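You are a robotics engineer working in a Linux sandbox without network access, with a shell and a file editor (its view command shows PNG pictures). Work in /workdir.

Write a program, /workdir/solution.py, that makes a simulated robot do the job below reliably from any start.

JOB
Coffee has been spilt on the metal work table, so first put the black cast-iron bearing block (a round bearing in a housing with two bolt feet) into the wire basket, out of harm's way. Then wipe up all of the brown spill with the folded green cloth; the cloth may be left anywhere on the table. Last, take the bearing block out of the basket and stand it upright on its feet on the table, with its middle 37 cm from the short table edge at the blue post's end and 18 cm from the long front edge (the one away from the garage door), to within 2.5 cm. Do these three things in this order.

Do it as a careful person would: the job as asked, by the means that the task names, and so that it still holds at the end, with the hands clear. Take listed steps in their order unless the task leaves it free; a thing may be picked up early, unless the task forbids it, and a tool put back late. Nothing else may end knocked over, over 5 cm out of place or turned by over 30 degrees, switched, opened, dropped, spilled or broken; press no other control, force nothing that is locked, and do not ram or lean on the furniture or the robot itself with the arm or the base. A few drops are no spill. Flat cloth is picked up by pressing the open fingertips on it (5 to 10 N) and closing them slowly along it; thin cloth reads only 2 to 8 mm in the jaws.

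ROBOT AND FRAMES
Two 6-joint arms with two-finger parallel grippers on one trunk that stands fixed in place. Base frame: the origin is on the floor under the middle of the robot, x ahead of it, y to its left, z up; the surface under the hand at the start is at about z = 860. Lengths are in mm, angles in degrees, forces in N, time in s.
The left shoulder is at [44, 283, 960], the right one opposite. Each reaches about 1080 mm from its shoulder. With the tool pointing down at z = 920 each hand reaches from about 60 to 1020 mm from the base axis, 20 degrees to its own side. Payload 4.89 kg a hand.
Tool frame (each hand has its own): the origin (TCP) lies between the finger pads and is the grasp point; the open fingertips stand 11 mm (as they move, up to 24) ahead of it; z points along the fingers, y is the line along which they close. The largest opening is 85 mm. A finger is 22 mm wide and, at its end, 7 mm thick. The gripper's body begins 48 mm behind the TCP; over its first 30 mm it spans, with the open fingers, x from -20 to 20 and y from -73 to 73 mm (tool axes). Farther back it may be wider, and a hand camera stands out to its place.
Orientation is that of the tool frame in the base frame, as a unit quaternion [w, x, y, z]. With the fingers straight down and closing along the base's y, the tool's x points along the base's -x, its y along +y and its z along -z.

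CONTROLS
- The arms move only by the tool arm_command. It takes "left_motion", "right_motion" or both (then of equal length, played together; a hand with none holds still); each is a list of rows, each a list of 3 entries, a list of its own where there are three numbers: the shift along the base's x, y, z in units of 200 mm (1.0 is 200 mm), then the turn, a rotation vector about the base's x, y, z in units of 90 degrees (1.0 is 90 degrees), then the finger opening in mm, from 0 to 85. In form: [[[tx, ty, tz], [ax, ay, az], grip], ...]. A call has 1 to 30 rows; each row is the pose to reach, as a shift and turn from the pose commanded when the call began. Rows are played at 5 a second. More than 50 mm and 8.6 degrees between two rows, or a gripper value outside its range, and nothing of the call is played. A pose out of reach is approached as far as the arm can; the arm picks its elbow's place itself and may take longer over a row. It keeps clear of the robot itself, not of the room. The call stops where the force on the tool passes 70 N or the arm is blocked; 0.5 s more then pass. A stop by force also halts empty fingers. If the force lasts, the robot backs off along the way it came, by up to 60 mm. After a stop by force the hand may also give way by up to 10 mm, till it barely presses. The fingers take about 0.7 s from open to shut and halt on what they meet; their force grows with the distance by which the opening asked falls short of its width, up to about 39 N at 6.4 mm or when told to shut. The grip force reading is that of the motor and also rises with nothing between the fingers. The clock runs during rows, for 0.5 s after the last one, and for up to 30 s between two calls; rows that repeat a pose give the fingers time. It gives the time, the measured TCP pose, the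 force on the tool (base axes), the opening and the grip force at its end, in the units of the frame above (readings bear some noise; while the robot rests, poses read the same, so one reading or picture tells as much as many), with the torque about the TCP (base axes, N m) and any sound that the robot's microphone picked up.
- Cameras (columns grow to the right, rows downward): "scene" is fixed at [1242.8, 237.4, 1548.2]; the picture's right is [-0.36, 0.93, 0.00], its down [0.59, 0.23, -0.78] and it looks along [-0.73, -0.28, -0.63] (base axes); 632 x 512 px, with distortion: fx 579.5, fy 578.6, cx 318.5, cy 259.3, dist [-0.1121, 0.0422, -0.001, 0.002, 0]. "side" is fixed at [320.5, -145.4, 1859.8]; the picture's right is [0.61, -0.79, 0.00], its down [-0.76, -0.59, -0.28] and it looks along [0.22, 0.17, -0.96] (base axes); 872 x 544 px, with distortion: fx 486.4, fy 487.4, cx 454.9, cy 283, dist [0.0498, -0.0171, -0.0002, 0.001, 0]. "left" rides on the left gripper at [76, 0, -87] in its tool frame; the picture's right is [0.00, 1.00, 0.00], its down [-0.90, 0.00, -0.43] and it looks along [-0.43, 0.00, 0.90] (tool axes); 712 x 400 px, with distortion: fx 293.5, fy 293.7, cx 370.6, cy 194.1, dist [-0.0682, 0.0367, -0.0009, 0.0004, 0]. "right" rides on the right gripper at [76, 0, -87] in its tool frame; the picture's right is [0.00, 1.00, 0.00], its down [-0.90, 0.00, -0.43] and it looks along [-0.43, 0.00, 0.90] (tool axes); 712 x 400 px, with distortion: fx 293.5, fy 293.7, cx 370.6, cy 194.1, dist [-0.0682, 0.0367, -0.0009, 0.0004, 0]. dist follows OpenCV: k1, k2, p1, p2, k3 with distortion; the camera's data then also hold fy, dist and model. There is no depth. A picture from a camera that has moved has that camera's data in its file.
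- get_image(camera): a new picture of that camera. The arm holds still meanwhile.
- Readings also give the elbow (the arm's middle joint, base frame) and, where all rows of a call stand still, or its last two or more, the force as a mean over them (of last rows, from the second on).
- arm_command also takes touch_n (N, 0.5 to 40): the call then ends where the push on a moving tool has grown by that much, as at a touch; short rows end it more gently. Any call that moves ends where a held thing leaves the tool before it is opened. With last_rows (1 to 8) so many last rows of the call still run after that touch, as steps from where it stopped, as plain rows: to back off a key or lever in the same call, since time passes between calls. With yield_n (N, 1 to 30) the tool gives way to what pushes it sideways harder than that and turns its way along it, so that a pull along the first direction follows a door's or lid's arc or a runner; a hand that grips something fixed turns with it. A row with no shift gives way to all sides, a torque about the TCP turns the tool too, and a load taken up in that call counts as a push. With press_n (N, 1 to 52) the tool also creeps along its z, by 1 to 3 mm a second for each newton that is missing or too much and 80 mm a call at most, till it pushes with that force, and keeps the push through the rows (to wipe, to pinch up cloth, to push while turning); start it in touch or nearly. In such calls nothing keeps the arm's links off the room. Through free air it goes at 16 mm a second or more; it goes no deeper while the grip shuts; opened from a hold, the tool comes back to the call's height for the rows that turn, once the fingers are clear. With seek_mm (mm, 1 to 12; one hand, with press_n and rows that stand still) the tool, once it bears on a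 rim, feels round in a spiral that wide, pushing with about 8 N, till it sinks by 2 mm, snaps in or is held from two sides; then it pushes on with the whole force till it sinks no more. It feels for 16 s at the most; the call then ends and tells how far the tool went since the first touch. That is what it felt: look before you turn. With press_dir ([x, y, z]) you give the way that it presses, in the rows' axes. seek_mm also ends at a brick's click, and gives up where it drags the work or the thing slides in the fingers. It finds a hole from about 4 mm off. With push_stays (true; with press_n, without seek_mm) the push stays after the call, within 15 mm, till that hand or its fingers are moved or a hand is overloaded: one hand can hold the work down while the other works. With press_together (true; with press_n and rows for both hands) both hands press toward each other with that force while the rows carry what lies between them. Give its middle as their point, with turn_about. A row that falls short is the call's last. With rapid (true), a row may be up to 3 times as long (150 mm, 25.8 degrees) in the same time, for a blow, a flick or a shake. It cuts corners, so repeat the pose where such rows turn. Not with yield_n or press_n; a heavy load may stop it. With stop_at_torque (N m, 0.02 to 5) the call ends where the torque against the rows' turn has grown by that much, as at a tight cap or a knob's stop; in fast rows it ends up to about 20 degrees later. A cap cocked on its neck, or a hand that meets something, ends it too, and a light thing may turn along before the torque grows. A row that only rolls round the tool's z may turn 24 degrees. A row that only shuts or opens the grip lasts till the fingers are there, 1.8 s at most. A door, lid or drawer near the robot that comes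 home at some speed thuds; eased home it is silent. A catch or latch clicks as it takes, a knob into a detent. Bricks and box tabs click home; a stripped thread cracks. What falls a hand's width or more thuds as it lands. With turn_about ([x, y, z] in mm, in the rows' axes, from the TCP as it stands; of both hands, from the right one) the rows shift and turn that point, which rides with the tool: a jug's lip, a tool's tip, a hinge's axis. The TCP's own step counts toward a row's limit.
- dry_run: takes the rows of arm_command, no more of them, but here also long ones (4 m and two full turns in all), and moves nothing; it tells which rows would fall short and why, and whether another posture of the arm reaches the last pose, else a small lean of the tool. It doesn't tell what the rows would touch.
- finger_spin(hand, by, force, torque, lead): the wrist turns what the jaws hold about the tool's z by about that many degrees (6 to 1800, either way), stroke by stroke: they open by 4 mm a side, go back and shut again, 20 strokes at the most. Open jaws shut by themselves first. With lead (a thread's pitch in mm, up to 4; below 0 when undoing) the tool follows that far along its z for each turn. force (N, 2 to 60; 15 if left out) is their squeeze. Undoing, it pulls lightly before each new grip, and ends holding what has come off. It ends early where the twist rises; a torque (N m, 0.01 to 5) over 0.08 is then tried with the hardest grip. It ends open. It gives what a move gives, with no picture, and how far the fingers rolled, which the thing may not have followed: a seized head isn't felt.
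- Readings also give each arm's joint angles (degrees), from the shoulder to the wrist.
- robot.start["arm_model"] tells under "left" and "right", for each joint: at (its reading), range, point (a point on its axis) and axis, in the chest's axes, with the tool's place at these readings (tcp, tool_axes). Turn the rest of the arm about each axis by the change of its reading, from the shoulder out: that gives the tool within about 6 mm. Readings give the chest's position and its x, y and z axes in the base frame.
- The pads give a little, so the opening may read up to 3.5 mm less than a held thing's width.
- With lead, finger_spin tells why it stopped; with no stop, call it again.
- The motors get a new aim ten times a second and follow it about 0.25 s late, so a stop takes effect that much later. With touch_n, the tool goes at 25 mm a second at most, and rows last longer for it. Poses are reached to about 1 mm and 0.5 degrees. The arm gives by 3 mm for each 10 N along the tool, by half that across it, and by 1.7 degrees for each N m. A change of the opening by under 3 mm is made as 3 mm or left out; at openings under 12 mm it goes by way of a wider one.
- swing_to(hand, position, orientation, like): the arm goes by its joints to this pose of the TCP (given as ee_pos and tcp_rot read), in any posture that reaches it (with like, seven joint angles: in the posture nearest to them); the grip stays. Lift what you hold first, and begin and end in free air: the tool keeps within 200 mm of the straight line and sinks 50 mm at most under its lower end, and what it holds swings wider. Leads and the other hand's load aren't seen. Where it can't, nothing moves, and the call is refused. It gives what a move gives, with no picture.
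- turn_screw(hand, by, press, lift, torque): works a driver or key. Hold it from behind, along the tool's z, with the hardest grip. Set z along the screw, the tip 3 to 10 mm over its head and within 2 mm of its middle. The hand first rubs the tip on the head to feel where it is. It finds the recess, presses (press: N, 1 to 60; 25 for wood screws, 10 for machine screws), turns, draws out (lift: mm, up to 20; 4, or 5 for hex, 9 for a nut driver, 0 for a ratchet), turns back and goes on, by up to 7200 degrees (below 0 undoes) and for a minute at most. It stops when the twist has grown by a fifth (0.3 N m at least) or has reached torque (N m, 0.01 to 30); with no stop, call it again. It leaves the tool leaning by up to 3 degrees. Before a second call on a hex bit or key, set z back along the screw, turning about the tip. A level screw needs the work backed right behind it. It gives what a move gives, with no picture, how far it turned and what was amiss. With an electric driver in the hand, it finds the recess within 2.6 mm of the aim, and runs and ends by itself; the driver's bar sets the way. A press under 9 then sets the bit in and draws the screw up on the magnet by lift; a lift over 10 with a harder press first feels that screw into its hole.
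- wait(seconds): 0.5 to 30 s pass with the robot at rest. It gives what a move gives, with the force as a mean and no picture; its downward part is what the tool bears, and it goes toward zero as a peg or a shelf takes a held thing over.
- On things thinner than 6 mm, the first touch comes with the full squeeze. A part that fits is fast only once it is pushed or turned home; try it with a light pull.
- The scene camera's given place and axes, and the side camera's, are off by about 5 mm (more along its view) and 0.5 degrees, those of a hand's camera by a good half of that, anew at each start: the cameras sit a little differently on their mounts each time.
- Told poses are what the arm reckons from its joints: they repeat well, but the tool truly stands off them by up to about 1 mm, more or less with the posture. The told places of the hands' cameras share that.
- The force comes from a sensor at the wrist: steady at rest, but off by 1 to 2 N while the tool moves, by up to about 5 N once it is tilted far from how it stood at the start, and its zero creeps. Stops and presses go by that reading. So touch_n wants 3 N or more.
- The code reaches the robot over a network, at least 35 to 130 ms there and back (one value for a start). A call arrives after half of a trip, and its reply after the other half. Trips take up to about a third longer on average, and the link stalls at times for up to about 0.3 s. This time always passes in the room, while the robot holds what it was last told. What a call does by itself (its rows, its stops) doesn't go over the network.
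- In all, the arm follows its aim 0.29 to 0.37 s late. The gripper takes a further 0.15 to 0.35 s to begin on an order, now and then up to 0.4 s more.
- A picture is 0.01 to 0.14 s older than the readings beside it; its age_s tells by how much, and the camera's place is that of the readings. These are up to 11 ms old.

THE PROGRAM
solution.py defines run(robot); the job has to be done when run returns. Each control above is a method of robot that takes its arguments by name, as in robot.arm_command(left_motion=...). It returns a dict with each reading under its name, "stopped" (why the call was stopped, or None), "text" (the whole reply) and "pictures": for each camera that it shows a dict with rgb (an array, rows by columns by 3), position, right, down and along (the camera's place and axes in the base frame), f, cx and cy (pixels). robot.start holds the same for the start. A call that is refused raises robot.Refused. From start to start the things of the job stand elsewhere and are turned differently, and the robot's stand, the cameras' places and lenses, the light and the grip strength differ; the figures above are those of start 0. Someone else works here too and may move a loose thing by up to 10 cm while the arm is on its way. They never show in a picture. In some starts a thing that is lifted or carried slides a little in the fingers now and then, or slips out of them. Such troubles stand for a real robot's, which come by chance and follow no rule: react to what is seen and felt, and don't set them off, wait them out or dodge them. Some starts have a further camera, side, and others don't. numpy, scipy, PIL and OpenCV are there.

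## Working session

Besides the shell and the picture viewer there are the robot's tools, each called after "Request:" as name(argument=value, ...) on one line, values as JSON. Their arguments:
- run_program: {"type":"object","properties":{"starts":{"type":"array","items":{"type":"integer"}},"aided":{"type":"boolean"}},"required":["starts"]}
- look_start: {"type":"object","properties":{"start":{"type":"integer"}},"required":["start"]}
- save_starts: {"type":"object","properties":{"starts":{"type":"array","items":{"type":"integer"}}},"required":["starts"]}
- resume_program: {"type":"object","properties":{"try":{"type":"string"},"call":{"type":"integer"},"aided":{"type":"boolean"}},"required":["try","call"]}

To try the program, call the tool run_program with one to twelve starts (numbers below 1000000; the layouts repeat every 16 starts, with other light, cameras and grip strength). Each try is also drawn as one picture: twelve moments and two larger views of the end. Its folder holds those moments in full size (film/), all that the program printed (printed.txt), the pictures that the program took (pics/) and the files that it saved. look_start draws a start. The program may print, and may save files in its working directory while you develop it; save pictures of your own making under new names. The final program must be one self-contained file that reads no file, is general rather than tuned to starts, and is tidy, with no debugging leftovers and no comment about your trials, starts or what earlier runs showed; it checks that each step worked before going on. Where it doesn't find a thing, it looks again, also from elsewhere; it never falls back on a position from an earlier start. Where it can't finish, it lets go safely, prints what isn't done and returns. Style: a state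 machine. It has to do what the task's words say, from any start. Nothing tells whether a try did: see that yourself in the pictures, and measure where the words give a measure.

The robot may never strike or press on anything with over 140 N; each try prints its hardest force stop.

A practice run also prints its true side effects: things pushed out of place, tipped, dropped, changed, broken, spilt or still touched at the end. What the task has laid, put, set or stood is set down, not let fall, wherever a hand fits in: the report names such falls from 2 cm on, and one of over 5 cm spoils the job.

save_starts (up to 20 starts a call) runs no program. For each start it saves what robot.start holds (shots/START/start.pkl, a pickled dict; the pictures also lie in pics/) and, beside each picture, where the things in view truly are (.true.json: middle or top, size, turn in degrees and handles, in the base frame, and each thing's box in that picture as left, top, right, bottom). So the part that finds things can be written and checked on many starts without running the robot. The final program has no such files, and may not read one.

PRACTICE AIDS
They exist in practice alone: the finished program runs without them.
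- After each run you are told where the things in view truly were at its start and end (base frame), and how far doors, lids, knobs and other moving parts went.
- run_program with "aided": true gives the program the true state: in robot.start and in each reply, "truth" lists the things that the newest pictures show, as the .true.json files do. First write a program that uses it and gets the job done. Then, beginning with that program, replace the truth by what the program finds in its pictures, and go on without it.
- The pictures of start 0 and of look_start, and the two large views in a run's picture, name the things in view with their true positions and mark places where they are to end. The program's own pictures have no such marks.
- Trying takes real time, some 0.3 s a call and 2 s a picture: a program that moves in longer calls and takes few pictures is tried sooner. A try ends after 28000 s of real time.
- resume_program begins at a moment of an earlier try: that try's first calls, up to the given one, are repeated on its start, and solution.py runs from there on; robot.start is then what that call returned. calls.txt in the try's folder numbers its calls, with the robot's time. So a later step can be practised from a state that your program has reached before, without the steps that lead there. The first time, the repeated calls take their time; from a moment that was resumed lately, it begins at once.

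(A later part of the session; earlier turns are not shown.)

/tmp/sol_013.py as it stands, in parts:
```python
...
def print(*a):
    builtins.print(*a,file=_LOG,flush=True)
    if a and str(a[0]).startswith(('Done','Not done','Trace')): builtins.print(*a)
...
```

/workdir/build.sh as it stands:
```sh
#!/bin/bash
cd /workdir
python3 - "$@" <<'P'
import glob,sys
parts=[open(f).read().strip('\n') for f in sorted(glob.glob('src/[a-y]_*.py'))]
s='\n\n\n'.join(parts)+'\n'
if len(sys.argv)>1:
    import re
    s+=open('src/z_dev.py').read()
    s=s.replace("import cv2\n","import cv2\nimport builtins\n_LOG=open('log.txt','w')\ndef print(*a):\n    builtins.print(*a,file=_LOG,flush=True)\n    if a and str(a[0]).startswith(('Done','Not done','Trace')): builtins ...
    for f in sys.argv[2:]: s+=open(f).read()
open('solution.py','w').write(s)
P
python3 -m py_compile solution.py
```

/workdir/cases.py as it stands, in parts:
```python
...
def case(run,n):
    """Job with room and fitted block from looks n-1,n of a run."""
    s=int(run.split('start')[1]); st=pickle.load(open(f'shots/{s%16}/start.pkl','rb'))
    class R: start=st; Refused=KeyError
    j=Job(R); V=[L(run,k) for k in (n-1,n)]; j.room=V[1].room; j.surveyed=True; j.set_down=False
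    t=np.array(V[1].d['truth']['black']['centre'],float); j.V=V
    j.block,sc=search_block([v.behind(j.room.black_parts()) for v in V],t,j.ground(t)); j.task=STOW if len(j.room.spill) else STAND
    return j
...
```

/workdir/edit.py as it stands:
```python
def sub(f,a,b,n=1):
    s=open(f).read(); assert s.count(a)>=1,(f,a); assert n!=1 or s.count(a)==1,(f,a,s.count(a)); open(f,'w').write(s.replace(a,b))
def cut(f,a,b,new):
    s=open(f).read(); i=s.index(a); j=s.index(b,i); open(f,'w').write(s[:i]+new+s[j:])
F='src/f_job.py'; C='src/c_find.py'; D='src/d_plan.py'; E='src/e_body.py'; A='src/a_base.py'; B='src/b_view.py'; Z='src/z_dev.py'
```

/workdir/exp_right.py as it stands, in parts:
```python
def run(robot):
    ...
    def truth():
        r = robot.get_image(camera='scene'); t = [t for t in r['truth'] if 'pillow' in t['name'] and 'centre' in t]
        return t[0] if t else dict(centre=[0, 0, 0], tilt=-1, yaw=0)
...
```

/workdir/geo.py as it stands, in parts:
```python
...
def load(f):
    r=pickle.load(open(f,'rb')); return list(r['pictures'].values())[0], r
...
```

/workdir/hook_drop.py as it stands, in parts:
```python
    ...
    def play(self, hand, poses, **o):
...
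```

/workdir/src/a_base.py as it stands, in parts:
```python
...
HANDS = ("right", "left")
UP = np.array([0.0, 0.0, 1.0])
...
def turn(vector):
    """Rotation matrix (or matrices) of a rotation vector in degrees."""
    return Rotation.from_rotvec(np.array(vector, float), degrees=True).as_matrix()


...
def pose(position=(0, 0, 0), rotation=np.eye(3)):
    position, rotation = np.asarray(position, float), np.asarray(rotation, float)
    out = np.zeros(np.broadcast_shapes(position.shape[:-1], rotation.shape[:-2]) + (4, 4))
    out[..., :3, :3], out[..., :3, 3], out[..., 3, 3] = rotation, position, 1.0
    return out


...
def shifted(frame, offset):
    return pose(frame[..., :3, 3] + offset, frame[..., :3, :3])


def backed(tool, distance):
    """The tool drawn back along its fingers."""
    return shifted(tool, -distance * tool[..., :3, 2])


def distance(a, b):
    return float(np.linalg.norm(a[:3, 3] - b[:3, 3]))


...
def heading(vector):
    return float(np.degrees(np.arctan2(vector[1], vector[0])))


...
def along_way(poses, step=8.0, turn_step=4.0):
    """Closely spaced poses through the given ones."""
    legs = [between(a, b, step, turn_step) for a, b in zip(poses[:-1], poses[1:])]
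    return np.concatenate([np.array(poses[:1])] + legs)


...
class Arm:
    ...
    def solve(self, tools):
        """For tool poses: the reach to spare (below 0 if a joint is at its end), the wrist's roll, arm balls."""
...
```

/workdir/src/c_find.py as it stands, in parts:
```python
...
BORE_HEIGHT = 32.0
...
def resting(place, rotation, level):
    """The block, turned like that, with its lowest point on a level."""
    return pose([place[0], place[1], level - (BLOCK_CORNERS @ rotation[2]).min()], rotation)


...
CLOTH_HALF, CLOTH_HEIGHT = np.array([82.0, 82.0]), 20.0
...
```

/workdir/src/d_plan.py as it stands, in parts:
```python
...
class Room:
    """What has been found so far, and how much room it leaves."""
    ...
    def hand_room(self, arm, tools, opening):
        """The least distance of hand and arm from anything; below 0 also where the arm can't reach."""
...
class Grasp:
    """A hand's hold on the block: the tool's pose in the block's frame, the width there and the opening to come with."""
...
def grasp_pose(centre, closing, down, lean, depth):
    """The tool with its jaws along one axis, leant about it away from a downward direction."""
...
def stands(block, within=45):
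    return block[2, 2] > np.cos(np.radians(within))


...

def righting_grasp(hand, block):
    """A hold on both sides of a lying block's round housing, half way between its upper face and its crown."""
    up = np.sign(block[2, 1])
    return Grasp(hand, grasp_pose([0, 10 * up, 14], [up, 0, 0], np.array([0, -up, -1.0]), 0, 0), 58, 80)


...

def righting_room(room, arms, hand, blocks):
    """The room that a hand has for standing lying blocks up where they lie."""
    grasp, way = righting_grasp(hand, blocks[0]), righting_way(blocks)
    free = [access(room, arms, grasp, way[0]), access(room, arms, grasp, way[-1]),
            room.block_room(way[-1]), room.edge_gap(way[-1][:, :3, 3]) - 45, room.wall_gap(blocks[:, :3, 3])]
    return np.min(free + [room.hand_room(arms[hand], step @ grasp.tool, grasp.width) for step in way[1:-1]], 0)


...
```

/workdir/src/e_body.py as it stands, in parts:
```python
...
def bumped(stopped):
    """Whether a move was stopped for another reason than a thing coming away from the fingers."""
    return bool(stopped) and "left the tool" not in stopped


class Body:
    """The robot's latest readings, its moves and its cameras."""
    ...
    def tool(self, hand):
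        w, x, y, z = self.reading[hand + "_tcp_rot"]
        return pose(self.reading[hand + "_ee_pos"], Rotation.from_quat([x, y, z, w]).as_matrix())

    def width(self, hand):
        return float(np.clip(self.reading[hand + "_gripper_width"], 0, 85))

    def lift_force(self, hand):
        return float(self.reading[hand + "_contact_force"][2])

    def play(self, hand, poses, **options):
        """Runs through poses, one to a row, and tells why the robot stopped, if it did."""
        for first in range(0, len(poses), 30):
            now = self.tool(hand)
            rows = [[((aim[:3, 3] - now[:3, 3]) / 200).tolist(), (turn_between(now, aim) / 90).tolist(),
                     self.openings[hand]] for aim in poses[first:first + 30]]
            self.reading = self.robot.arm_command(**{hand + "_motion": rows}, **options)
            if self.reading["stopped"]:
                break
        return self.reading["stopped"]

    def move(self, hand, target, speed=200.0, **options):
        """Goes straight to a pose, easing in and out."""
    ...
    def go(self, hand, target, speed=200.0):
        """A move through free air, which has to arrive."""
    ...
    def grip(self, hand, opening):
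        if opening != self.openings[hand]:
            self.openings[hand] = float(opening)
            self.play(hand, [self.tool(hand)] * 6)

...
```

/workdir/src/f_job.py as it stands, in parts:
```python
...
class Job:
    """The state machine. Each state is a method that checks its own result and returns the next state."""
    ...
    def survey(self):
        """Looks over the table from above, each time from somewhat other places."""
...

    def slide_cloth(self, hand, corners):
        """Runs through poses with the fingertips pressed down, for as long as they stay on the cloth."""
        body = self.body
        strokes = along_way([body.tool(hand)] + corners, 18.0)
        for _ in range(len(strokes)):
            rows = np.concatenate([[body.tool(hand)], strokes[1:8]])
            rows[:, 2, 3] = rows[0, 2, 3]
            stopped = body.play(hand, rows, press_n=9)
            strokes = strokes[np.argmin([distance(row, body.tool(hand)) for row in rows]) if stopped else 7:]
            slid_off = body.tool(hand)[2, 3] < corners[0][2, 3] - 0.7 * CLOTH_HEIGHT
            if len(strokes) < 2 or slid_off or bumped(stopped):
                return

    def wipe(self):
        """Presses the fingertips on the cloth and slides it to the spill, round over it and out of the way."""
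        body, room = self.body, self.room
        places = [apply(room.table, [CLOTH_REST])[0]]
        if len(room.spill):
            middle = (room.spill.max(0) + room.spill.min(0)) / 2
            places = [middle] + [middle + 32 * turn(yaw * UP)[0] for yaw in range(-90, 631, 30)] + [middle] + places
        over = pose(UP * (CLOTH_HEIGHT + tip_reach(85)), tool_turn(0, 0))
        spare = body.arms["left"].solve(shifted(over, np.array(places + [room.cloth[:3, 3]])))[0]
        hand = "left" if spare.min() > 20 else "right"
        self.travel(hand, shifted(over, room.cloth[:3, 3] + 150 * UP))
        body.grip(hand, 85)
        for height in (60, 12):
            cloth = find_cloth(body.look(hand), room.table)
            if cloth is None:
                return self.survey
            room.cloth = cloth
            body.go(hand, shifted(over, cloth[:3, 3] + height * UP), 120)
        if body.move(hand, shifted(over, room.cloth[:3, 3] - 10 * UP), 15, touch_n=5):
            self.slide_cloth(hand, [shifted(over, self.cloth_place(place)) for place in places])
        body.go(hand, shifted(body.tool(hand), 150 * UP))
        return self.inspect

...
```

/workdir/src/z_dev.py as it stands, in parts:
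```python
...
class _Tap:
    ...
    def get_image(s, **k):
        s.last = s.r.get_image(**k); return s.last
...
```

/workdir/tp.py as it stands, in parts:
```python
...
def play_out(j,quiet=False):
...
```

```bash
cd /workdir && for r in 013_start5 013_start55; do echo "--- $r"; grep -n "press_n" runs/$r/log.txt | sed -E 's/ +/ /g' | cut -c1-150 | grep -v "left the\|held" | grep stopped | head -4; done; echo; sed -n 105,120p runs/016_start64/log.txt | sed -E 's/ wire  \[[^]]*\] y[-0-9.]+ t[0-9]+//; s/ +/ /g' | cut -c1-140; sed -n 176,186p runs/016_start67/log.txt | sed -E 's/ wire  \[[^]]*\] y[-0-9.]+ t[0-9]+//; s/ +/ /g' | cut -c1-140; grep -h "table \[" runs/016_start64/log.txt runs/016_start67/log.txt | sort | uniq | cut -c1-120 | head -8; ls runs/019_start102/film runs/019_start102/pics | head -50 | tr '\n' ' '
```

```text
--- 013_start5
96: t108.8 l n9 [472 266 886] yaw -0 err 103.4 w 85.0 f [-0.1, 0.1, 3.3] {'press_n': 11} stopped in row 5 (left hand): the force 
--- 013_start55
231: t319.3 l n9 [604 153 886] yaw -0 err 41.4 w 85.0 f [-2.0, -0.8, 5.0] {'press_n': 11} stopped in row 8 (left hand): the force 

 look 24 right black [519, -218, 895] y-90.0 t80 folde [631, 254, 870] y94.0 t0
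 search_block [ 523 -217 895] yaw 90 tilt 79 roll -79 0.76
== choose (task 0)
== wipe (task 1)
 t153.3 r n13 [ 507 -540 1289] yaw 75 err 0.4 w 85.0 f [-0.6, 1.1, -0.2] 
 t157.0 l n14 [ 625 255 1041] yaw 0 err 0.4 w 85.0 f [-0.6, -0.5, -0.3] 
 look 25 left black [519, -218, 895] y-90.0 t80 folde [631, 254, 870] y94.0 t0
 t159.1 l n6 [627 255 951] yaw 0 err 0.2 w 85.0 f [-0.3, -0.2, 0.4] 
 look 26 left black [519, -218, 895] y-90.0 t80 folde [631, 254, 870] y94.0 t0
 t161.0 l n5 [627 255 903] yaw -0 err 0.5 w 85.0 f [0.0, -0.5, 0.6] 
 t163.0 l n8 [626 255 891] yaw -0 err 9.6 w 85.0 f [-0.4, -0.2, 0.1] {'touch_n': 5} stopped in row 7 (left hand): the force 
 t165.6 l n8 [610 135 886] yaw 0 err 5.1 w 85.0 f [0.3, 2.0, 4.1] {'press_n': 9} 
 t168.1 l n8 [600 78 884] yaw -0 err 3.1 w 85.0 f [-2.6, -1.8, 8.2] {'press_n': 9} 
 t170.4 l n8 [584 21 882] yaw 0 err 2.0 w 85.0 f [1.8, -0.2, 5.3] {'press_n': 9} 
 t172.6 l n8 [597 77 885] yaw 0 err 32.9 w 85.0 f [-2.2, -0.4, 6.6] {'press_n': 9} stopped in row 8 (left hand): the force on the tool passe
 t174.5 l n6 [ 597 78 1033] yaw -0 err 1.9 w 85.0 f [-0.5, -0.5, -0.7] 
== wipe (task 1)
 t211.8 l n14 [ 708 226 1041] yaw 0 err 0.4 w 47.9 f [0.4, -0.4, -0.6] 
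 t214.4 l n6 [ 708 226 1041] yaw 1 err 0.1 w 85.0 f [0.5, 0.2, -0.7] 
 look 39 left black [601, -242, 907] y-79.0 t0 folde [711, 227, 870] y143.0 t0
 t216.6 l n6 [710 226 951] yaw -0 err 0.4 w 85.0 f [-0.6, 1.2, -0.2] 
 look 40 left black [601, -242, 907] y-79.0 t0 folde [711, 227, 870] y143.0 t0
 t218.6 l n5 [708 225 902] yaw -0 err 1.0 w 85.0 f [0.3, 0.3, -0.3] 
 t221.1 l n8 [708 225 888] yaw -0 err 6.5 w 85.0 f [0.8, 1.3, 1.5] {'touch_n': 5} stopped in row 8 (left hand): the force 
 t223.7 l n8 [680 132 887] yaw 0 err 18.6 w 85.0 f [-2.3, -0.4, 3.4] {'press_n': 9} stopped in row 8 (left hand): the force on the tool pass
 t225.6 l n6 [ 680 131 1036] yaw 0 err 1.1 w 85.0 f [0.3, 0.9, -1.1] 
== inspect (task 1)
      table [440. 364.] spot [620.  -6.] cloth [610 256 860] yaw 4 tilt 0 roll 0 spill 0 
      table [440. 364.] spot [620.  -6.] cloth [611 107 860] yaw 3 tilt 0 roll 0 spill 1392 [599.  56. 860.]
      table [440. 364.] spot [620.  -6.] cloth [611 255 860] yaw 5 tilt 0 roll 0 spill 0 
      table [440. 364.] spot [620.  -6.] cloth [611 256 860] yaw 4 tilt 0 roll 0 spill 0 
      table [440. 364.] spot [620.  -6.] cloth [611 256 860] yaw 5 tilt 0 roll 0 spill 0 
      table [440. 364.] spot [620.  -6.] cloth [611 257 860] yaw 4 tilt 0 roll 0 spill 0 
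      table [440. 364.] spot [620.  -6.] cloth [612 257 860] yaw 4 tilt 0 roll 0 spill 0 
      table [440. 364.] spot [620.  -6.] cloth [613 258 860] yaw 5 tilt 0 roll 0 spill 0 
runs/019_start102/film: 00_0s.png 01_15s.png 02_45s.png 03_60s.png 04_72s.png 05_92s.png 06_104s.png 07_125s.png 08_138s.png 09_157s.png 10_186s.png 11_206s.png  runs/019_start102/pics: 000_left.json 000_left.png 000_right.json 000_right.png 000_scene.json 000_scene.png 000_side.json 000_side.png 006_right.json 006_right.png 008_right.json 008_right.png 012_left.json 012_left.png 015_left.json 015_left.png 018_left.json 018_left.png 021_left.json 021_left.png 025_left.json 025_left.png 027_left.json 027_left.png 032_left.json 032_left.png 033_right.json 033_right.png 036_left.json 036_left.png 037_right.json 037_right.png 039_left.json 039_left.png 040_right.json 
```

```bash
cd /workdir && sed -n 48,92p runs/019_start102/calls.txt | tr '\n' ';' | sed 's/arm_command/a/g; s/get_image/IMG/g'
```

```text
48 92.0 s a;49 94.4 s a;50 94.4 s IMG;51 96.4 s a;52 96.5 s IMG;53 98.0 s a;54 100.2 s a;55 102.2 s a;56 104.1 s a;57 106.3 s a;58 106.4 s IMG;59 108.7 s a;60 108.8 s IMG;61 110.8 s a;62 110.8 s IMG;63 112.4 s a;64 114.7 s a;65 116.5 s a;66 118.4 s a;67 120.5 s a;68 120.5 s IMG;69 122.7 s a;70 122.7 s IMG;71 124.7 s a;72 124.8 s IMG;73 126.4 s a;74 128.8 s a;75 131.3 s a;76 133.6 s a;77 135.9 s a;78 138.3 s a;79 140.6 s a;80 142.9 s a;81 144.8 s a;82 146.8 s a;83 149.2 s a;84 149.3 s IMG;85 149.5 s IMG;86 153.7 s a;87 156.7 s a;88 156.8 s IMG;89 158.9 s IMG;90 165.2 s a;91 169.6 s a;92 172.2 s a;
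```

```bash
cd /workdir && cat > exp_wipe.py <<'E'

def run(robot):
    JOB[0] = j = Job(_Tap(robot)); j.state = 'survey'; b = j.body; h = 'left'
    Body.play = _play
    def truth():
        r = robot.get_image(camera='scene'); t = [t for t in r['truth'] if 'cloth' in t['name'] and 'centre' in t]
        return (t[0]['centre'], t[0]['yaw'], t[0]['tilt']) if t else None
    builtins.print(b.tool(h)[:3, 3], truth())
    aim = np.array([650, 55.])
    for k in range(8):
        T = b.tool(h); d = np.r_[aim - T[:2, 3], 0]; d /= np.linalg.norm(d)
        s = b.play(h, [shifted(T, d * x) for x in (0, 6, 12, 18)], press_n=9)
        builtins.print(b.tool(h)[:3, 3].round(1), b.reading['left_contact_force'], b.reading['left_ft_torque'], b.width(h), (s or '')[:400], truth() if s or k % 2 else '')
E
./build.sh dev exp_wipe.py
```

```text
(no output)
```

Request:
resume_program(try="019_start102", call=54, aided=true)

```text
start 102: the program ran to its end; ended at 113 s after 13 calls; force stops 0; side effects: folded cloth is still touched; picture: runs/020_start102/film.png
truly, at the start (base frame, mm): black pillow block bearing middle [923.0, 13.0, 893.0], turned -90.0 degrees; wire parts basket top [590.0, -239.0, 868.0], turned 94.0 degrees; folded cleaning cloth middle [715.0, 227.0, 870.0], turned -16.0 degrees; table front strip top [625.0, -420.0, 860.0], turned -90.0 degrees; wire parts basket middle [586.0, -239.0, 954.0], turned 94.0 degrees
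truly, at the end (base frame, mm): black pillow block bearing middle [589.0, -240.0, 901.0], turned -101.0 degrees; wire parts basket top [590.0, -239.0, 868.0], turned 94.0 degrees; folded cleaning cloth middle [665.0, 97.0, 867.0], turned -16.0 degrees; table front strip top [625.0, -420.0, 860.0], turned -90.0 degrees; dark v-belt sheave middle [904.0, 152.0, 872.0], turned -90.0 degrees; split coupling cover middle [910.0, 276.0, 892.0], turned -90.0 degrees; polished stepped shaft middle [972.0, 127.0, 873.0], turned -90.0 degrees; wire parts basket middle [586.0, -239.0, 954.0], turned 94.0 degrees; bearing inner ring middle [587.0, -240.0, 901.0], turned to -5.7 degrees (shut 0.0, open 360.0); long puller jaw middle [1028.0, 135.0, 868.0], turned to -0.0 degrees (shut -4.0, open 45.0); short puller jaw middle [1049.0, 103.0, 868.0], turned to -0.0 degrees (shut -4.0, open 45.0); two-jaw gear puller middle [1066.0, 133.0, 871.0], turned -146.0 degrees; corroded stub shaft middle [1065.0, -61.0, 874.0], turned -90.0 degrees; puller forcing screw middle [1107.0, 161.0, 868.0], turned to 1440.0 degrees (shut 0.0, open 6912.0)
truly, parts that move: bearing inner ring turns from 0 (shut) to 360 (open) degrees: 0 at the start, -5.7 to 0 on the way, -5.7 at the end; long puller jaw turns from -4 (shut) to 45 (open) degrees: -0 at the start, -0 to -0 on the way, -0 at the end; short puller jaw turns from -4 (shut) to 45 (open) degrees: -0 at the start, -0 to -0 on the way, -0 at the end; puller forcing screw turns from 0 (shut) to 6912 (open) degrees: 1440 at the start, 1440 to 1440 on the way, 1440 at the end
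[715.7 227.3 887.8] ([715.0, 227.0, 869.0], -16.0, 0)
[710.1 212.5 885.4] [1.0, 2.9, 6.1] [0.08, 0.07, -0.01] 85.0  
[704.1 195.2 884.2] [3.0, 2.8, 8.2] [0.07, 0.13, -0.05] 85.0  ([704.0, 197.0, 867.0], -16.0, 0)
[697.6 178.5 884.3] [1.8, 3.4, 8.8] [0.04, 0.06, -0.01] 85.0  
[691.3 161.1 884.1] [1.7, 3.0, 9.2] [0.02, 0.15, -0.03] 85.0  ([691.0, 163.0, 867.0], -16.0, 0)
[684.9 144.9 883.6] [2.5, 3.0, 10.1] [0.11, 0.17, -0.02] 85.0  
[678.4 128.1 884. ] [2.5, 3.3, 7.9] [0.1, 0.13, -0.07] 85.0  ([679.0, 131.0, 867.0], -16.0, 0)
[671.4 111.6 883.8] [0.0, 4.3, 9.8] [0.1, 0.08, -0.02] 85.0  
[664.6  94.1 884.1] [1.3, 1.7, 8.8] [0.12, 0.09, -0.02] 85.0  ([665.0, 97.0, 867.0], -16.0, 0)
```

```bash
cd /workdir && cat > exp_wipe.py <<'E'

def run(robot):
    JOB[0] = j = Job(_Tap(robot)); j.state = 'survey'; b = j.body; h = 'left'
    Body.play = _play
    def truth():
        r = robot.get_image(camera='scene'); t = [t for t in r['truth'] if 'cloth' in t['name'] and 'centre' in t]
        return (t[0]['centre'], t[0]['yaw'], t[0]['tilt']) if t else None
    ends = [np.array([650, 100.]), np.array([715, 227.])]
    for step, n in ((18, 7), (9, 14), (6, 21)):
        for k in range(8):
            T = b.tool(h); d = np.r_[ends[k % 2] - T[:2, 3], 0]; d /= np.linalg.norm(d)
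            s = b.play(h, [shifted(T, d * x * step) for x in range(n + 1)], press_n=9)
            builtins.print(step, b.tool(h)[:3, 3].round(), b.reading['left_contact_force'], (s or '')[:(400 if k == 0 else 70)], truth() if s else '')
E
./build.sh dev exp_wipe.py
```

```text
(no output)
```

Request:
resume_program(try="019_start102", call=54, aided=true)

```text
start 102: the program ran to its end; ended at 189 s after 25 calls; force stops 1, the hardest at 70 N; side effects: folded cloth is still touched; picture: runs/021_start102/film.png
truly, at the start (base frame, mm): black pillow block bearing middle [923.0, 13.0, 893.0], turned -90.0 degrees; wire parts basket top [590.0, -239.0, 868.0], turned 94.0 degrees; folded cleaning cloth middle [715.0, 227.0, 870.0], turned -16.0 degrees; table front strip top [625.0, -420.0, 860.0], turned -90.0 degrees; wire parts basket middle [586.0, -239.0, 954.0], turned 94.0 degrees
truly, at the end (base frame, mm): black pillow block bearing middle [589.0, -240.0, 901.0], turned -101.0 degrees; wire parts basket top [590.0, -239.0, 868.0], turned 94.0 degrees; folded cleaning cloth middle [741.0, 278.0, 867.0], turned -18.0 degrees; table front strip top [625.0, -420.0, 860.0], turned -90.0 degrees; split coupling cover middle [910.0, 276.0, 892.0], turned -90.0 degrees; dark v-belt sheave middle [904.0, 152.0, 872.0], turned -90.0 degrees; polished stepped shaft middle [972.0, 127.0, 873.0], turned -90.0 degrees; long puller jaw middle [1028.0, 135.0, 868.0], turned to -0.0 degrees (shut -4.0, open 45.0); short puller jaw middle [1049.0, 103.0, 868.0], turned to -0.0 degrees (shut -4.0, open 45.0); two-jaw gear puller middle [1066.0, 133.0, 871.0], turned -146.0 degrees; puller forcing screw middle [1107.0, 161.0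, 868.0], turned to 1440.0 degrees (shut 0.0, open 6912.0); black step pulley middle [1174.0, 272.0, 888.0], turned -90.0 degrees; flanged chain sprocket middle [1173.0, 169.0, 887.0], turned -90.0 degrees
truly, parts that move: long puller jaw turns from -4 (shut) to 45 (open) degrees: -0 at the start, -0 to -0 on the way, -0 at the end; short puller jaw turns from -4 (shut) to 45 (open) degrees: -0 at the start, -0 to -0 on the way, -0 at the end; puller forcing screw turns from 0 (shut) to 6912 (open) degrees: 1440 at the start, 1440 to 1440 on the way, 1440 at the end; bearing inner ring turns from 0 (shut) to 360 (open) degrees: -5.7 at the start, -5.7 to -5.7 on the way, -5.7 at the end
18 [680. 157. 887.] [-2.4, 0.7, 4.9] stopped in row 8 (left hand): the force on the tool passed its limit at 70 N (the readings are from after the stop); the commanded pose is now the measured one ([684.0, 166.0, 868.0], -15.0, 0)
18 [736. 269. 884.] [-0.9, -2.6, 8.7]  
18 [680. 159. 884.] [2.1, 2.4, 8.6]  
18 [736. 269. 884.] [-3.3, -3.3, 9.0]  
18 [680. 158. 884.] [1.7, 0.9, 8.3]  
18 [736. 269. 884.] [-4.1, -2.0, 9.2]  
18 [680. 158. 884.] [1.6, 1.6, 8.9]  
18 [737. 268. 884.] [-2.5, -4.6, 8.8]  
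9 [680. 159. 884.] [3.0, 2.4, 9.4]  
9 [736. 268. 884.] [-1.7, -4.4, 8.9]  
9 [680. 158. 884.] [1.1, 3.5, 9.0]  
9 [737. 269. 884.] [-0.8, -1.5, 9.6]  
9 [680. 159. 884.] [1.3, 4.4, 8.8]  
9 [736. 268. 884.] [-1.2, -4.7, 8.6]  
9 [681. 159. 884.] [2.3, 3.3, 8.7]  
9 [736. 268. 884.] [-0.7, -4.8, 8.8]  
6 [680. 159. 884.] [1.9, 3.7, 9.0]  
6 [736. 269. 884.] [-1.8, -1.9, 8.4]  
6 [680. 158. 884.] [2.0, 4.3, 8.2]  
6 [736. 270. 884.] [-0.6, -2.2, 8.6]  
6 [680. 159. 884.] [1.9, 4.5, 9.2]  
6 [736. 270. 884.] [-0.7, -1.9, 8.9]  
6 [680. 159. 884.] [0.0, 5.2, 9.5]  
6 [737. 269. 884.] [-1.7, -2.8, 9.0]
```

```bash
cd /workdir && cat > exp_wipe.py <<'E'

def run(robot):
    JOB[0] = j = Job(_Tap(robot)); j.state = 'survey'; b = j.body; h = 'left'
    Body.play = _play
    def truth():
        r = robot.get_image(camera='scene'); t = [t for t in r['truth'] if 'cloth' in t['name'] and 'centre' in t]
        return (t[0]['centre'], t[0]['yaw']) if t else None
    ends = [np.array([620, 70.]), np.array([720, 235.]), np.array([560, 235.]), np.array([720, 100.])]
    for step, o in ((5, dict(press_n=9, touch_n=20)), (18, dict(press_n=9)), (8, dict(press_n=9)), (18, dict(press_n=5)), (8, dict(press_n=5)), (18, dict(press_n=9))):
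        out = []
        for k in range(8):
            for _ in range(4):
                T = b.tool(h); aim = T.copy(); aim[:2, 3] = ends[k % 4]
                if distance(T, aim) < 8: break
                try: s = b.play(h, along_way([T, aim], step), **o)
                except robot.Refused as e: out.append(str(e)[:200]); break
                if s: out.append('%d:%s %s' % (k, b.tool(h)[:3, 3].round(), s[30:75]))
        builtins.print(step, o, 't', b.reading['clock'], b.tool(h)[:3, 3].round(), truth(), *out)
E
./build.sh dev exp_wipe.py
```

```text
(no output)
```

Request:
resume_program(try="019_start102", call=54, aided=true)

```text
start 102: the program ran to its end; ended at 324 s after 64 calls; force stops 1, the hardest at 70 N; side effects: folded cloth is still touched; picture: runs/022_start102/film.png
truly, at the start (base frame, mm): black pillow block bearing middle [923.0, 13.0, 893.0], turned -90.0 degrees; wire parts basket top [590.0, -239.0, 868.0], turned 94.0 degrees; folded cleaning cloth middle [715.0, 227.0, 870.0], turned -16.0 degrees; table front strip top [625.0, -420.0, 860.0], turned -90.0 degrees; wire parts basket middle [586.0, -239.0, 954.0], turned 94.0 degrees
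truly, at the end (base frame, mm): black pillow block bearing middle [589.0, -240.0, 901.0], turned -101.0 degrees; wire parts basket top [590.0, -239.0, 868.0], turned 94.0 degrees; folded cleaning cloth middle [747.0, 99.0, 867.0], turned -29.0 degrees; table front strip top [625.0, -420.0, 860.0], turned -90.0 degrees; dark v-belt sheave middle [904.0, 152.0, 872.0], turned -90.0 degrees; polished stepped shaft middle [972.0, 127.0, 873.0], turned -90.0 degrees; split coupling cover middle [910.0, 276.0, 892.0], turned -90.0 degrees; long puller jaw middle [1028.0, 135.0, 868.0], turned to -0.0 degrees (shut -4.0, open 45.0); short puller jaw middle [1049.0, 103.0, 868.0], turned to -0.0 degrees (shut -4.0, open 45.0); two-jaw gear puller middle [1066.0, 133.0, 871.0], turned -146.0 degrees; wire parts basket middle [586.0, -239.0, 954.0], turned 94.0 degrees; bearing inner ring middle [587.0, -240.0, 901.0], turned to -5.7 degrees (shut 0.0, open 360.0); corroded stub shaft middle [1065.0, -61.0, 874.0], turned -90.0 degrees; puller forcing screw middle [1107.0, 161.0, 868.0], turned to 1440.0 degrees (shut 0.0, open 6912.0); brass terminal plate middle [1069.0, -170.0, 894.0], turned -90.0 degrees
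truly, parts that move: long puller jaw turns from -4 (shut) to 45 (open) degrees: -0 at the start, -0 to -0 on the way, -0 at the end; short puller jaw turns from -4 (shut) to 45 (open) degrees: -0 at the start, -0 to -0 on the way, -0 at the end; puller forcing screw turns from 0 (shut) to 6912 (open) degrees: 1440 at the start, 1440 to 1440 on the way, 1440 at the end; bearing inner ring turns from 0 (shut) to 360 (open) degrees: -5.7 at the start, -5.7 to -5.7 on the way, -5.7 at the end
5 {'press_n': 9, 'touch_n': 20} t 170.4 [720. 100. 884.] ([721.0, 98.0, 867.0], -17.0)
18 {'press_n': 9} t 193.1 [717. 100. 883.] ([728.0, 94.0, 867.0], -17.0)
8 {'press_n': 9} t 235.0 [717. 100. 883.] ([730.0, 93.0, 867.0], -17.0) 3:[641. 167. 885.]  the held thing left the tool; the commanded 
18 {'press_n': 5} t 260.1 [718. 100. 887.] ([730.0, 104.0, 868.0], -18.0) 2:[672. 236. 887.] the held thing left the tool; the commanded p 3:[706. 110. 888.]  the force on the tool passed its limit at 70
8 {'press_n': 5} t 301.5 [717. 100. 885.] ([733.0, 105.0, 867.0], -25.0)
18 {'press_n': 9} t 324.1 [718. 101. 882.] ([747.0, 99.0, 867.0], -29.0)
```

```bash
cd /workdir
python3 - <<'P'
exec(open('edit.py').read())
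cut(F,'    def slide_cloth','    def wipe(','''    def slide_cloth(self, hand, corners):
        """Runs slowly through poses with the fingertips pressed down, for as long as they stay on the cloth."""
        body = self.body
        strokes = along_way([body.tool(hand)] + corners, 5.0)
        for _ in range(len(strokes) // 4):
            rows = np.concatenate([[body.tool(hand)], strokes[1:26]])
            rows[:, 2, 3] = rows[0, 2, 3]
            stopped = body.play(hand, rows, press_n=9, touch_n=20)
            strokes = strokes[np.argmin([distance(row, body.tool(hand)) for row in rows]) if stopped else 25:]
            slid_off = body.tool(hand)[2, 3] < corners[0][2, 3] - 0.7 * CLOTH_HEIGHT
            if len(strokes) < 2 or slid_off or bumped(stopped):
                return

''')
cut(D,'def righting_grasp','def righting_room','''RIGHT = dict(y=11.5, z=15, end=18)
def righting_grasp(hand, block):
    """A hold from above on both sides of a lying block's round housing, the camera on the crown's side."""
    up = np.sign(block[2, 1])
    return Grasp(hand, grasp_pose([0, RIGHT['y'] * up, RIGHT['z']], [-up, 0, 0], np.array([0, -up, 0.0]), 0, 0), 58, 80)


def righting_way(blocks):
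    """The poses of lying blocks as they roll over the lower edge of their soles till they would fall on their feet."""
    up = np.sign(blocks[0, 2, 1])
    roll = np.degrees(np.arctan2(blocks[0, 2, 1], blocks[0, 2, 2])) - RIGHT['end'] * up
    edge = np.array([0, -16 * up, -BORE_HEIGHT])
    return [blocks @ pose(edge, turn([-share * roll, 0, 0])) @ pose(-edge) for share in np.linspace(0, 1, 7)]


''')
P
cat > mkhook.py <<'E'
import sys,pickle,numpy as np
run,n=sys.argv[1],int(sys.argv[2]); d=pickle.load(open(f'runs/{run}/L{n:03d}.pkl','rb')); r=d['room']
call=[l.split()[0] for l in open(f'runs/{run}/calls.txt') if 'get_image' in l][n]
a=lambda x:'np.array(%s)'%np.round(x,4).tolist()
sp=r['spill'][::max(1,len(r['spill'])//60)]
open('hook_state.py','w').write(f'''
def HOOK(j):
    j.room = Room({a(r['table'])}, {a(r['basket'])}, {a(r['cloth'])}, {a(sp)}.reshape(-1, 3))
    j.task = {'STOW' if len(sp) else 'STAND'}; j.hints = [{a(np.array(d['truth']['black']['centre'],float))}]; j.surveyed = True
    for h in HANDS: j.body.openings[h] = round(j.body.width(h))
    first = [j.locate]; survey = j.survey
    j.survey = type(survey)(lambda self: first.pop() if first else survey(), j); j.survey.__func__.__name__ = 'survey'
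''')
print('call',call,d['truth']['black']['centre'],'task','STOW' if len(sp) else 'STAND')
E
python3 mkhook.py 016_start70 72; grep -n "get_image" runs/016_start70/calls.txt | sed -n 70,76p; cat > t4.py <<'E'
exec(open('cases.py').read().split("if __name__")[0]); exec(open('tp.py').read().split("if __name__")[0])
j=case('016_start70',72); print(j.block.round(2), j.task)
print([righting_room(j.room,j.body.arms,h,j.block[None]) for h in HANDS])
for up,roll in ((-1,-81),(1,97)):
  for h in HANDS:
    print(roll,h,[int(righting_room(j.room,j.body.arms,h,resting(j.room.spot+[0,0,0],turn(y*UP)@turn([roll,0,0]),860)[None])[0]) for y in range(0,360,15)])
print(play_out(j))
E
python3 t4.py
```

```text
call 212 [542.0, -67.0, 881.0] task STAND
205:205 427.3 s get_image
207:207 429.6 s get_image
210:210 449.4 s get_image
212:212 453.6 s get_image
217:217 469.0 s get_image
218:218 469.1 s get_image
220:220 471.4 s get_image
[[ 8.8000e-01 -7.0000e-02 -4.7000e-01  5.4319e+02]
 [ 4.7000e-01  1.3000e-01  8.7000e-01 -6.8850e+01]
 [-0.0000e+00 -9.9000e-01  1.5000e-01  8.8109e+02]
 [ 0.0000e+00  0.0000e+00  0.0000e+00  1.0000e+00]] 2
[array([-45.21358776]), array([-50.])]
-81 right [-50, -50, -8, -50, -50, -50, -50, -50, -50, -50, -50, -50, -50, -50, -50, -50, -50, -33, -50, -50, -50, -50, -51, -50]
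-81 left [-50, -50, -50, -50, -50, -50, -50, -50, -50, -50, 29, -50, -50, -50, -39, -50, -50, -50, -50, -31, -50, -50, -50, -50]
97 right [-50, -50, -50, -50, -50, -24, -50, -50, -50, -50, -52, -50, -50, -50, -6, -50, -50, -50, -50, -50, -50, -50, -50, -50]
97 left [-50, -50, -29, -50, -50, -50, -50, -22, -50, -50, -50, -50, -50, -50, -50, -50, -50, -50, -50, -50, -50, -50, 29, -50]
     left acc 20 hand 36 block 21 edge 52 (52,-432,3|-155) (84,-430,3|-50)
     right left
     right acc 42 hand 91 block 51 edge 113 (113,-395,15|-40) (179,-370,15|-40)
ok 3
```

```bash
cd /workdir && cat > t4.py <<'E'
exec(open('cases.py').read().split("if __name__")[0]); exec(open('tp.py').read().split("if __name__")[0])
np.set_printoptions(suppress=True,linewidth=200)
j=case('016_start70',72); st=j.robot.start
print(st['arm_model']['left']['range'], j.room.spot)
for h in HANDS:
  for y in range(0,360,30):
    b=resting(j.room.spot,turn(y*UP)@turn([-81,0,0]),860); g=righting_grasp(h,b); W=righting_way(b[None]); arm=j.body.arms[h]
    T=np.array([backed(W[0][0]@g.tool,130)]+[w[0]@g.tool for w in W[::2]]+[backed(W[-1][0]@g.tool,130)])
    sp,ro,_=arm.solve(T)
    print(h[0],'crown',round(heading(b[:3,2])),sp.round(),ro.round(),j.room.hand_room(arm,T,70).round())
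E
python3 t4.py
```

```text
[[-170.0, 170.0], [-95.0, 112.0], [0.0, 0.0], [2.0, 164.0], [-66.0, 273.0], [-170.0, 170.0], [-175.0, 175.0]] [672.  -4. 860.]
r crown 90 [118. 118.  95.  47. -18.  -9.] [-111. -112. -106. -101.  -93.  -59.] [141.  33.   2. -42. -50. -50.]
r crown 120 [118. 118.  95.  59.  25.  44.] [-80. -82. -72. -57. -32. -24.] [135.  42.  34.  12.  -3.   3.]
r crown 150 [  97.  118.   94.   30.  -34. -129.] [-51. -52. -43. -30. -14. -12.] [125.  54.  55.  41. -50. -50.]
r crown 180 [  79.  120.   43.  -48. -126. -245.] [-22. -23. -18. -12.  -6.  -5.] [123.  64.  70. -50. -50. -50.]
r crown -150 [  71.  120.   24.  -78. -161. -290.] [6. 6. 5. 3. 1. 1.] [128.  69.  62. -50. -50. -50.]
r crown -120 [  77.  119.   38.  -57. -138. -262.] [34. 35. 28. 19.  9.  8.] [139.  58.  68. -50. -50. -50.]
r crown -90 [  93.  118.   84.   16.  -56. -161.] [63. 64. 54. 40. 20. 17.] [147.  66.  75.  70. -50. -50.]
r crown -60 [116. 118.  93.  49.  -3.  15.] [93. 94. 86. 75. 51. 37.] [144.  64.  91.  92. -50.  54.]
r crown -30 [118. 118.  99.  58.   1. -16.] [124. 125. 121. 121. 133. 107.] [131.  53.  80.  91. -50. -50.]
r crown 0 [48. 45. 48. 35. -1. 19.] [155. 156. 155. 158. 167. 162.] [125.  41.  25.  21. -50.  67.]
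r crown 30 [-26. -27. -26. -30. -40. -35.] [-173. -174. -174. -174. -177. -176.] [-50. -50. -50. -50. -50. -50.]
r crown 60 [100.  96. 103.  82.  41.  13.] [-142. -143. -141. -144. -157. -142.] [130.  29. -17. -10. -38.  -1.]
l crown 90 [  88.  118.   79.   10.  -62. -168.] [-62. -64. -54. -40. -20. -17.] [141.  69.  52. -50. -50. -50.]
l crown 120 [  72.  119.   33.  -62. -144. -268.] [-33. -34. -27. -19.  -9.  -8.] [135.  69.  58. -50. -50. -50.]
l crown 150 [  67.  120.   19.  -83. -166. -294.] [-5. -5. -4. -3. -1. -1.] [125.  69.  67. -50. -50. -50.]
l crown 180 [  75.  120.   40.  -52. -129. -248.] [23. 23. 18. 12.  6.  5.] [123.  69.  70. -50. -50. -50.]
l crown -150 [  93.  118.   90.   27.  -37. -131.] [51. 52. 43. 30. 15. 12.] [128.  69.  62.  54. -50. -50.]
l crown -120 [117. 118.  95.  58.  23.  42.] [81. 82. 73. 58. 33. 25.] [139.  58.  68.  73.  31.  30.]
l crown -90 [118. 118.  95.  47. -18. -10.] [111. 113. 107. 102.  96.  61.] [147.  66.  75.  70. -50. -50.]
l crown -60 [ 98.  94. 101.  83.  39.  16.] [143. 144. 142. 145. 157. 144.] [144.  69.  91.  91. -39.  54.]
l crown -30 [-28. -29. -28. -32. -41. -37.] [174. 174. 174. 175. 177. 176.] [-50. -50. -50. -50. -50. -50.]
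l crown 0 [50. 48. 51. 38.  0. 20.] [-154. -155. -154. -158. -167. -162.] [125.  69.  73.  75. -50.  96.]
l crown 30 [118. 118.  99.  57.  -0. -16.] [-123. -124. -121. -121. -132. -106.] [123.  63.  66.  48. -50. -50.]
l crown 60 [112. 118.  93.  49.  -2.   8.] [-92. -94. -86. -74. -50. -36.] [130.  60.  64.  -1. -50. -50.]
```

```bash
cd /workdir && cat > exp_right.py <<'E'

def run(robot):
    JOB[0] = j = Job(_Tap(robot)); j.state = 'survey'; b = j.body; h = 'right'; b.openings[h] = 80.0
    Body.play = _play
    def truth():
        r = robot.get_image(camera='scene'); t = [t for t in r['truth'] if 'pillow' in t['name'] and 'centre' in t]
        return t[0] if t else dict(centre=[0, 0, 0], tilt=-1, yaw=0)
    block = resting([575, -17], turn(64.5 * UP) @ turn([-81, 0, 0]), 860)
    for (lean, y0, z0) in VARIANTS:
        up = np.sign(block[2, 1]); a = np.radians(lean)
        G = grasp_pose([0, y0 * up, z0], [-up, 0, 0], np.array([0, -up * np.cos(a), -np.sin(a)]), 0, 0)
        b.go(h, backed(block @ G, 70)); b.move(h, backed(block @ G, 15), 80); s = b.move(h, block @ G, 25, touch_n=8); f0 = b.lift_force(h); b.grip(h, 0)
        out = ['w %.1f' % b.width(h), 'touch' if s else '', 'err %.0f' % distance(b.tool(h), block @ G), 'fz%.0f' % (b.lift_force(h) - f0), 'g%.0f' % b.reading['right_grip_force'], 't%s |' % truth()['tilt']]
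        T0 = b.tool(h); edge = np.array([0, -16 * up, -32.]); hold = np.linalg.inv(block) @ T0
        at = lambda deg: block @ pose(edge, turn([-up * deg, 0, 0])) @ pose(-edge) @ hold
        for aim in (shifted(at(10), 3 * UP), shifted(at(35), 3 * UP), shifted(at(35), 20 * UP)):
            s = b.move(h, aim, 60); t = truth(); out.append('t%s z%s w%.1f fz%.0f %s|' % (t['tilt'], t['centre'][2], b.width(h), b.lift_force(h) - f0, 'LEFT' if s else ''))
        b.move(h, at(35), 60); b.move(h, shifted(T0, 2 * UP), 60)
        b.grip(h, 80); t2 = truth()
        builtins.print((lean, y0, z0), *out, 'after', t2['centre'], t2['tilt'], t2['yaw'])
        b.go(h, backed(b.tool(h), 70))
        if t2['tilt'] < 60:
            break
        block = resting(t2['centre'], turn((t2['yaw'] + 180) * UP) @ turn([-81, 0, 0]), 860)
VARIANTS = [(0, 5, 15), (0, 5, 10), (0, 5, 3), (0, 5, -4), (20, 3, 12), (20, 3, 4), (40, 2, 14), (40, 2, 7)]
E
./build.sh dev exp_right.py
```

```text
(no output)
```

Request:
resume_program(try="016_start70", call=234, aided=true)

```text
start 70: the program ran to its end; ended at 525 s after 16 calls; force stops 1, the hardest at 70 N; side effects: none; picture: runs/023_start70/film.png
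truly, at the start (base frame, mm): black pillow block bearing middle [923.0, 13.0, 893.0], turned -90.0 degrees; wire parts basket top [590.0, -239.0, 868.0], turned 94.0 degrees; folded cleaning cloth middle [715.0, 227.0, 870.0], turned -16.0 degrees; table front strip top [625.0, -420.0, 860.0], turned -90.0 degrees; wire parts basket middle [586.0, -239.0, 954.0], turned 94.0 degrees
truly, at the end (base frame, mm): black pillow block bearing middle [608.0, -21.0, 893.0], turned -120.0 degrees; wire parts basket top [591.0, -240.0, 868.0], turned 94.0 degrees; folded cleaning cloth middle [664.0, 264.0, 870.0], turned -16.0 degrees; table front strip top [625.0, -420.0, 860.0], turned -90.0 degrees; bearing inner ring middle [607.0, -21.0, 892.0], turned to -77.9 degrees (shut 0.0, open 360.0); wire parts basket middle [586.0, -240.0, 954.0], turned 94.0 degrees; dark v-belt sheave middle [905.0, 152.0, 872.0], turned -90.0 degrees; polished stepped shaft middle [972.0, 126.0, 873.0], turned -90.0 degrees; split coupling cover middle [910.0, 276.0, 892.0], turned -90.0 degrees
truly, parts that move: bearing inner ring turns from 0 (shut) to 360 (open) degrees: -79 at the start, -79 to -77.9 on the way, -77.9 at the end
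(0, 5, 15) w 60.2  err 0 fz0 g25 t81 | t67 z888.0 w60.2 fz-3 | t34 z897.0 w60.2 fz-1 | t0 z893.0 w9.3 fz1 LEFT| after [608.0, -21.0, 893.0] 0 -120.0
```

```bash
cd /workdir && python3 - <<'P'
exec(open('edit.py').read())
sub('exp_right.py',"(shifted(at(10), 3 * UP), shifted(at(35), 3 * UP), shifted(at(35), 20 * UP))","(at(12), at(24))")
sub('exp_right.py',"        b.move(h, at(35), 60); b.move(h, shifted(T0, 2 * UP), 60)","        b.move(h, at(12), 60); b.move(h, shifted(T0, 1 * UP), 60)")
sub('exp_right.py',"[(0, 5, 15), ","[")
P
./build.sh dev exp_right.py
```

```text
(no output)
```

Request:
resume_program(try="016_start70", call=234, aided=true)

```text
start 70: the program ran to its end; ended at 642 s after 98 calls; force stops 0; side effects: pillow block tipped; picture: runs/024_start70/film.png
truly, at the start (base frame, mm): black pillow block bearing middle [923.0, 13.0, 893.0], turned -90.0 degrees; wire parts basket top [590.0, -239.0, 868.0], turned 94.0 degrees; folded cleaning cloth middle [715.0, 227.0, 870.0], turned -16.0 degrees; table front strip top [625.0, -420.0, 860.0], turned -90.0 degrees; wire parts basket middle [586.0, -239.0, 954.0], turned 94.0 degrees
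truly, at the end (base frame, mm): black pillow block bearing middle [660.0, -62.0, 881.0], turned -129.0 degrees; wire parts basket top [591.0, -240.0, 868.0], turned 94.0 degrees; folded cleaning cloth middle [664.0, 264.0, 870.0], turned -16.0 degrees; table front strip top [625.0, -420.0, 860.0], turned -90.0 degrees; bearing inner ring middle [660.0, -63.0, 880.0], turned to -79.7 degrees (shut 0.0, open 360.0); wire parts basket middle [586.0, -240.0, 954.0], turned 94.0 degrees; dark v-belt sheave middle [905.0, 152.0, 872.0], turned -90.0 degrees; polished stepped shaft middle [972.0, 126.0, 873.0], turned -90.0 degrees; split coupling cover middle [910.0, 276.0, 892.0], turned -90.0 degrees
truly, parts that move: bearing inner ring turns from 0 (shut) to 360 (open) degrees: -79 at the start, -80.2 to -77.9 on the way, -79.7 at the end; long puller jaw turns from -4 (shut) to 45 (open) degrees: -0 at the start, -0 to -0 on the way, -0 at the end; short puller jaw turns from -4 (shut) to 45 (open) degrees: -0 at the start, -0 to -0 on the way, -0 at the end
(0, 5, 10) w 62.4  err 0 fz-0 g25 t81 | t81 z881.0 w60.5 fz-0 | t76 z884.0 w60.5 fz-5 | after [582.0, -20.0, 881.0] 80 -116.0
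(0, 5, 3) w 61.4  err 1 fz3 g24 t81 | t73 z885.0 w60.5 fz3 | t71 z886.0 w60.5 fz-2 | after [598.0, -27.0, 881.0] 80 -112.0
(0, 5, -4) w 60.8  err 1 fz3 g24 t81 | t72 z886.0 w60.5 fz5 | t78 z883.0 w60.5 fz1 | after [623.0, -37.0, 881.0] 80 -127.0
(20, 3, 12) w 60.8  err 2 fz2 g26 t81 | t75 z884.0 w60.5 fz-4 | t61 z890.0 w60.5 fz-4 | after [627.0, -39.0, 881.0] 80 -127.0
(20, 3, 4) w 60.8  err 1 fz2 g25 t81 | t78 z883.0 w60.8 fz-5 | t69 z887.0 w60.5 fz-2 | after [639.0, -47.0, 881.0] 80 -127.0
(40, 2, 14) w 60.8  err 0 fz2 g26 t81 | t75 z884.0 w60.5 fz-4 | t64 z889.0 w60.5 fz-4 | after [647.0, -53.0, 881.0] 80 -128.0
(40, 2, 7) w 60.8  err 2 fz3 g25 t81 | t79 z882.0 w60.5 fz-3 | t69 z887.0 w60.5 fz-4 | after [660.0, -62.0, 881.0] 80 -129.0
```

```bash
cd /workdir
cat > exp_right.py <<'E'

def run(robot):
    JOB[0] = j = Job(_Tap(robot)); j.state = 'survey'; b = j.body; h = 'right'; b.openings[h] = 80.0
    Body.play = _play
    def truth():
        r = robot.get_image(camera='scene'); t = [t for t in r['truth'] if 'pillow' in t['name'] and 'centre' in t]
        return t[0] if t else dict(centre=[0, 0, 0], tilt=-1, yaw=0)
    def frame(t):
        roll = 0 if t['tilt'] < 30 else -81 if t['tilt'] < 88 else 97
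        return resting(t['centre'], turn((t['yaw'] + 180) * UP) @ turn([roll, 0, 0]), 860)
    def lay(block, up):
        sides = [block @ grasp_pose([0, 4.5, 0], [0, s, 0], -UP, 0, 8) for s in (-1, 1)]
        G = min(sides, key=lambda g: abs(b.arms[h].solve(g)[1])); hold = np.linalg.inv(block) @ G
        b.go(h, backed(G, 90)); b.grip(h, 48); b.go(h, G, 60); b.grip(h, 0); b.go(h, shifted(G, 12 * UP), 60)
        P = resting([635, 10], turn((30 if up < 0 else 210) * UP), 860)
        b.go(h, shifted(P, 12 * UP) @ hold); edge = np.array([0, -16 * up, -32.])
        Q = P @ pose(edge, turn([up * 42, 0, 0])) @ pose(-edge) @ hold
        b.go(h, shifted(Q, 3 * UP), 100); b.grip(h, 60); b.go(h, backed(b.tool(h), 90)); b.grip(h, 80)
    block = resting([575, -17], turn(64.5 * UP) @ turn([-81, 0, 0]), 860)
    for (want, lean, yc, zc, end, lift) in VARIANTS:
        if stands(block):
            lay(block, want); block = frame(truth())
            if stands(block): builtins.print('not laid'); continue
        up = np.sign(block[2, 1]); a = np.radians(lean); roll = abs(np.degrees(np.arctan2(block[2, 1], block[2, 2])))
        y0, z0 = yc + 19.5 * np.cos(a) - 11 * np.sin(a), zc + 19.5 * np.sin(a) + 11 * np.cos(a)
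        G = grasp_pose([0, y0 * up, z0], [-up, 0, 0], np.array([0, -up * np.cos(a), -np.sin(a)]), 0, 0)
        b.go(h, backed(block @ G, 70)); b.move(h, backed(block @ G, 15), 80); s = b.move(h, block @ G, 25, touch_n=8); f0 = b.lift_force(h); b.grip(h, 0)
        out = ['w%.1f' % b.width(h), 'touch' if s else '', 'fz%.0f |' % (b.lift_force(h) - f0)]
        T0 = b.tool(h); edge = np.array([0, -16 * up, -32.]); hold = np.linalg.inv(block) @ T0; p = np.array([0, yc * up, zc])
        slip = 90 - lean - end
        at = lambda f: shifted(block @ pose(edge, turn([-up * roll * f, 0, 0])) @ pose(-edge) @ pose(p, turn([up * slip * f, 0, 0])) @ pose(-p) @ hold, lift * np.sin(np.pi * f) * UP)
        for k in (1, 2, 3):
            s = b.play(h, [at(f / 3) for f in np.linspace(k - 1, k, 7)[1:]]); t = truth(); out.append('t%s w%.1f fz%.0f %s|' % (t['tilt'], b.width(h), b.lift_force(h) - f0, (s or '')[30:60]))
        b.grip(h, 80); b.go(h, backed(b.tool(h), 60)); t2 = truth()
        builtins.print((round(roll), lean, yc, zc, end, lift), *out, 'after', t2['centre'], t2['tilt'], t2['yaw'])
        block = frame(t2)
VARIANTS = [(-1, 30, -6, 3, 35, 3), (1, 30, -6, 3, 40, 3), (-1, 30, -6, 7, 40, 3), (1, 30, -6, 7, 40, 3), (-1, 30, -6, -2, 40, 3), (1, 30, -6, -2, 40, 3), (-1, 0, -6, 3, 40, 3), (1, 0, -6, 3, 40, 3)]
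E
./build.sh dev exp_right.py
```

```text
(no output)
```

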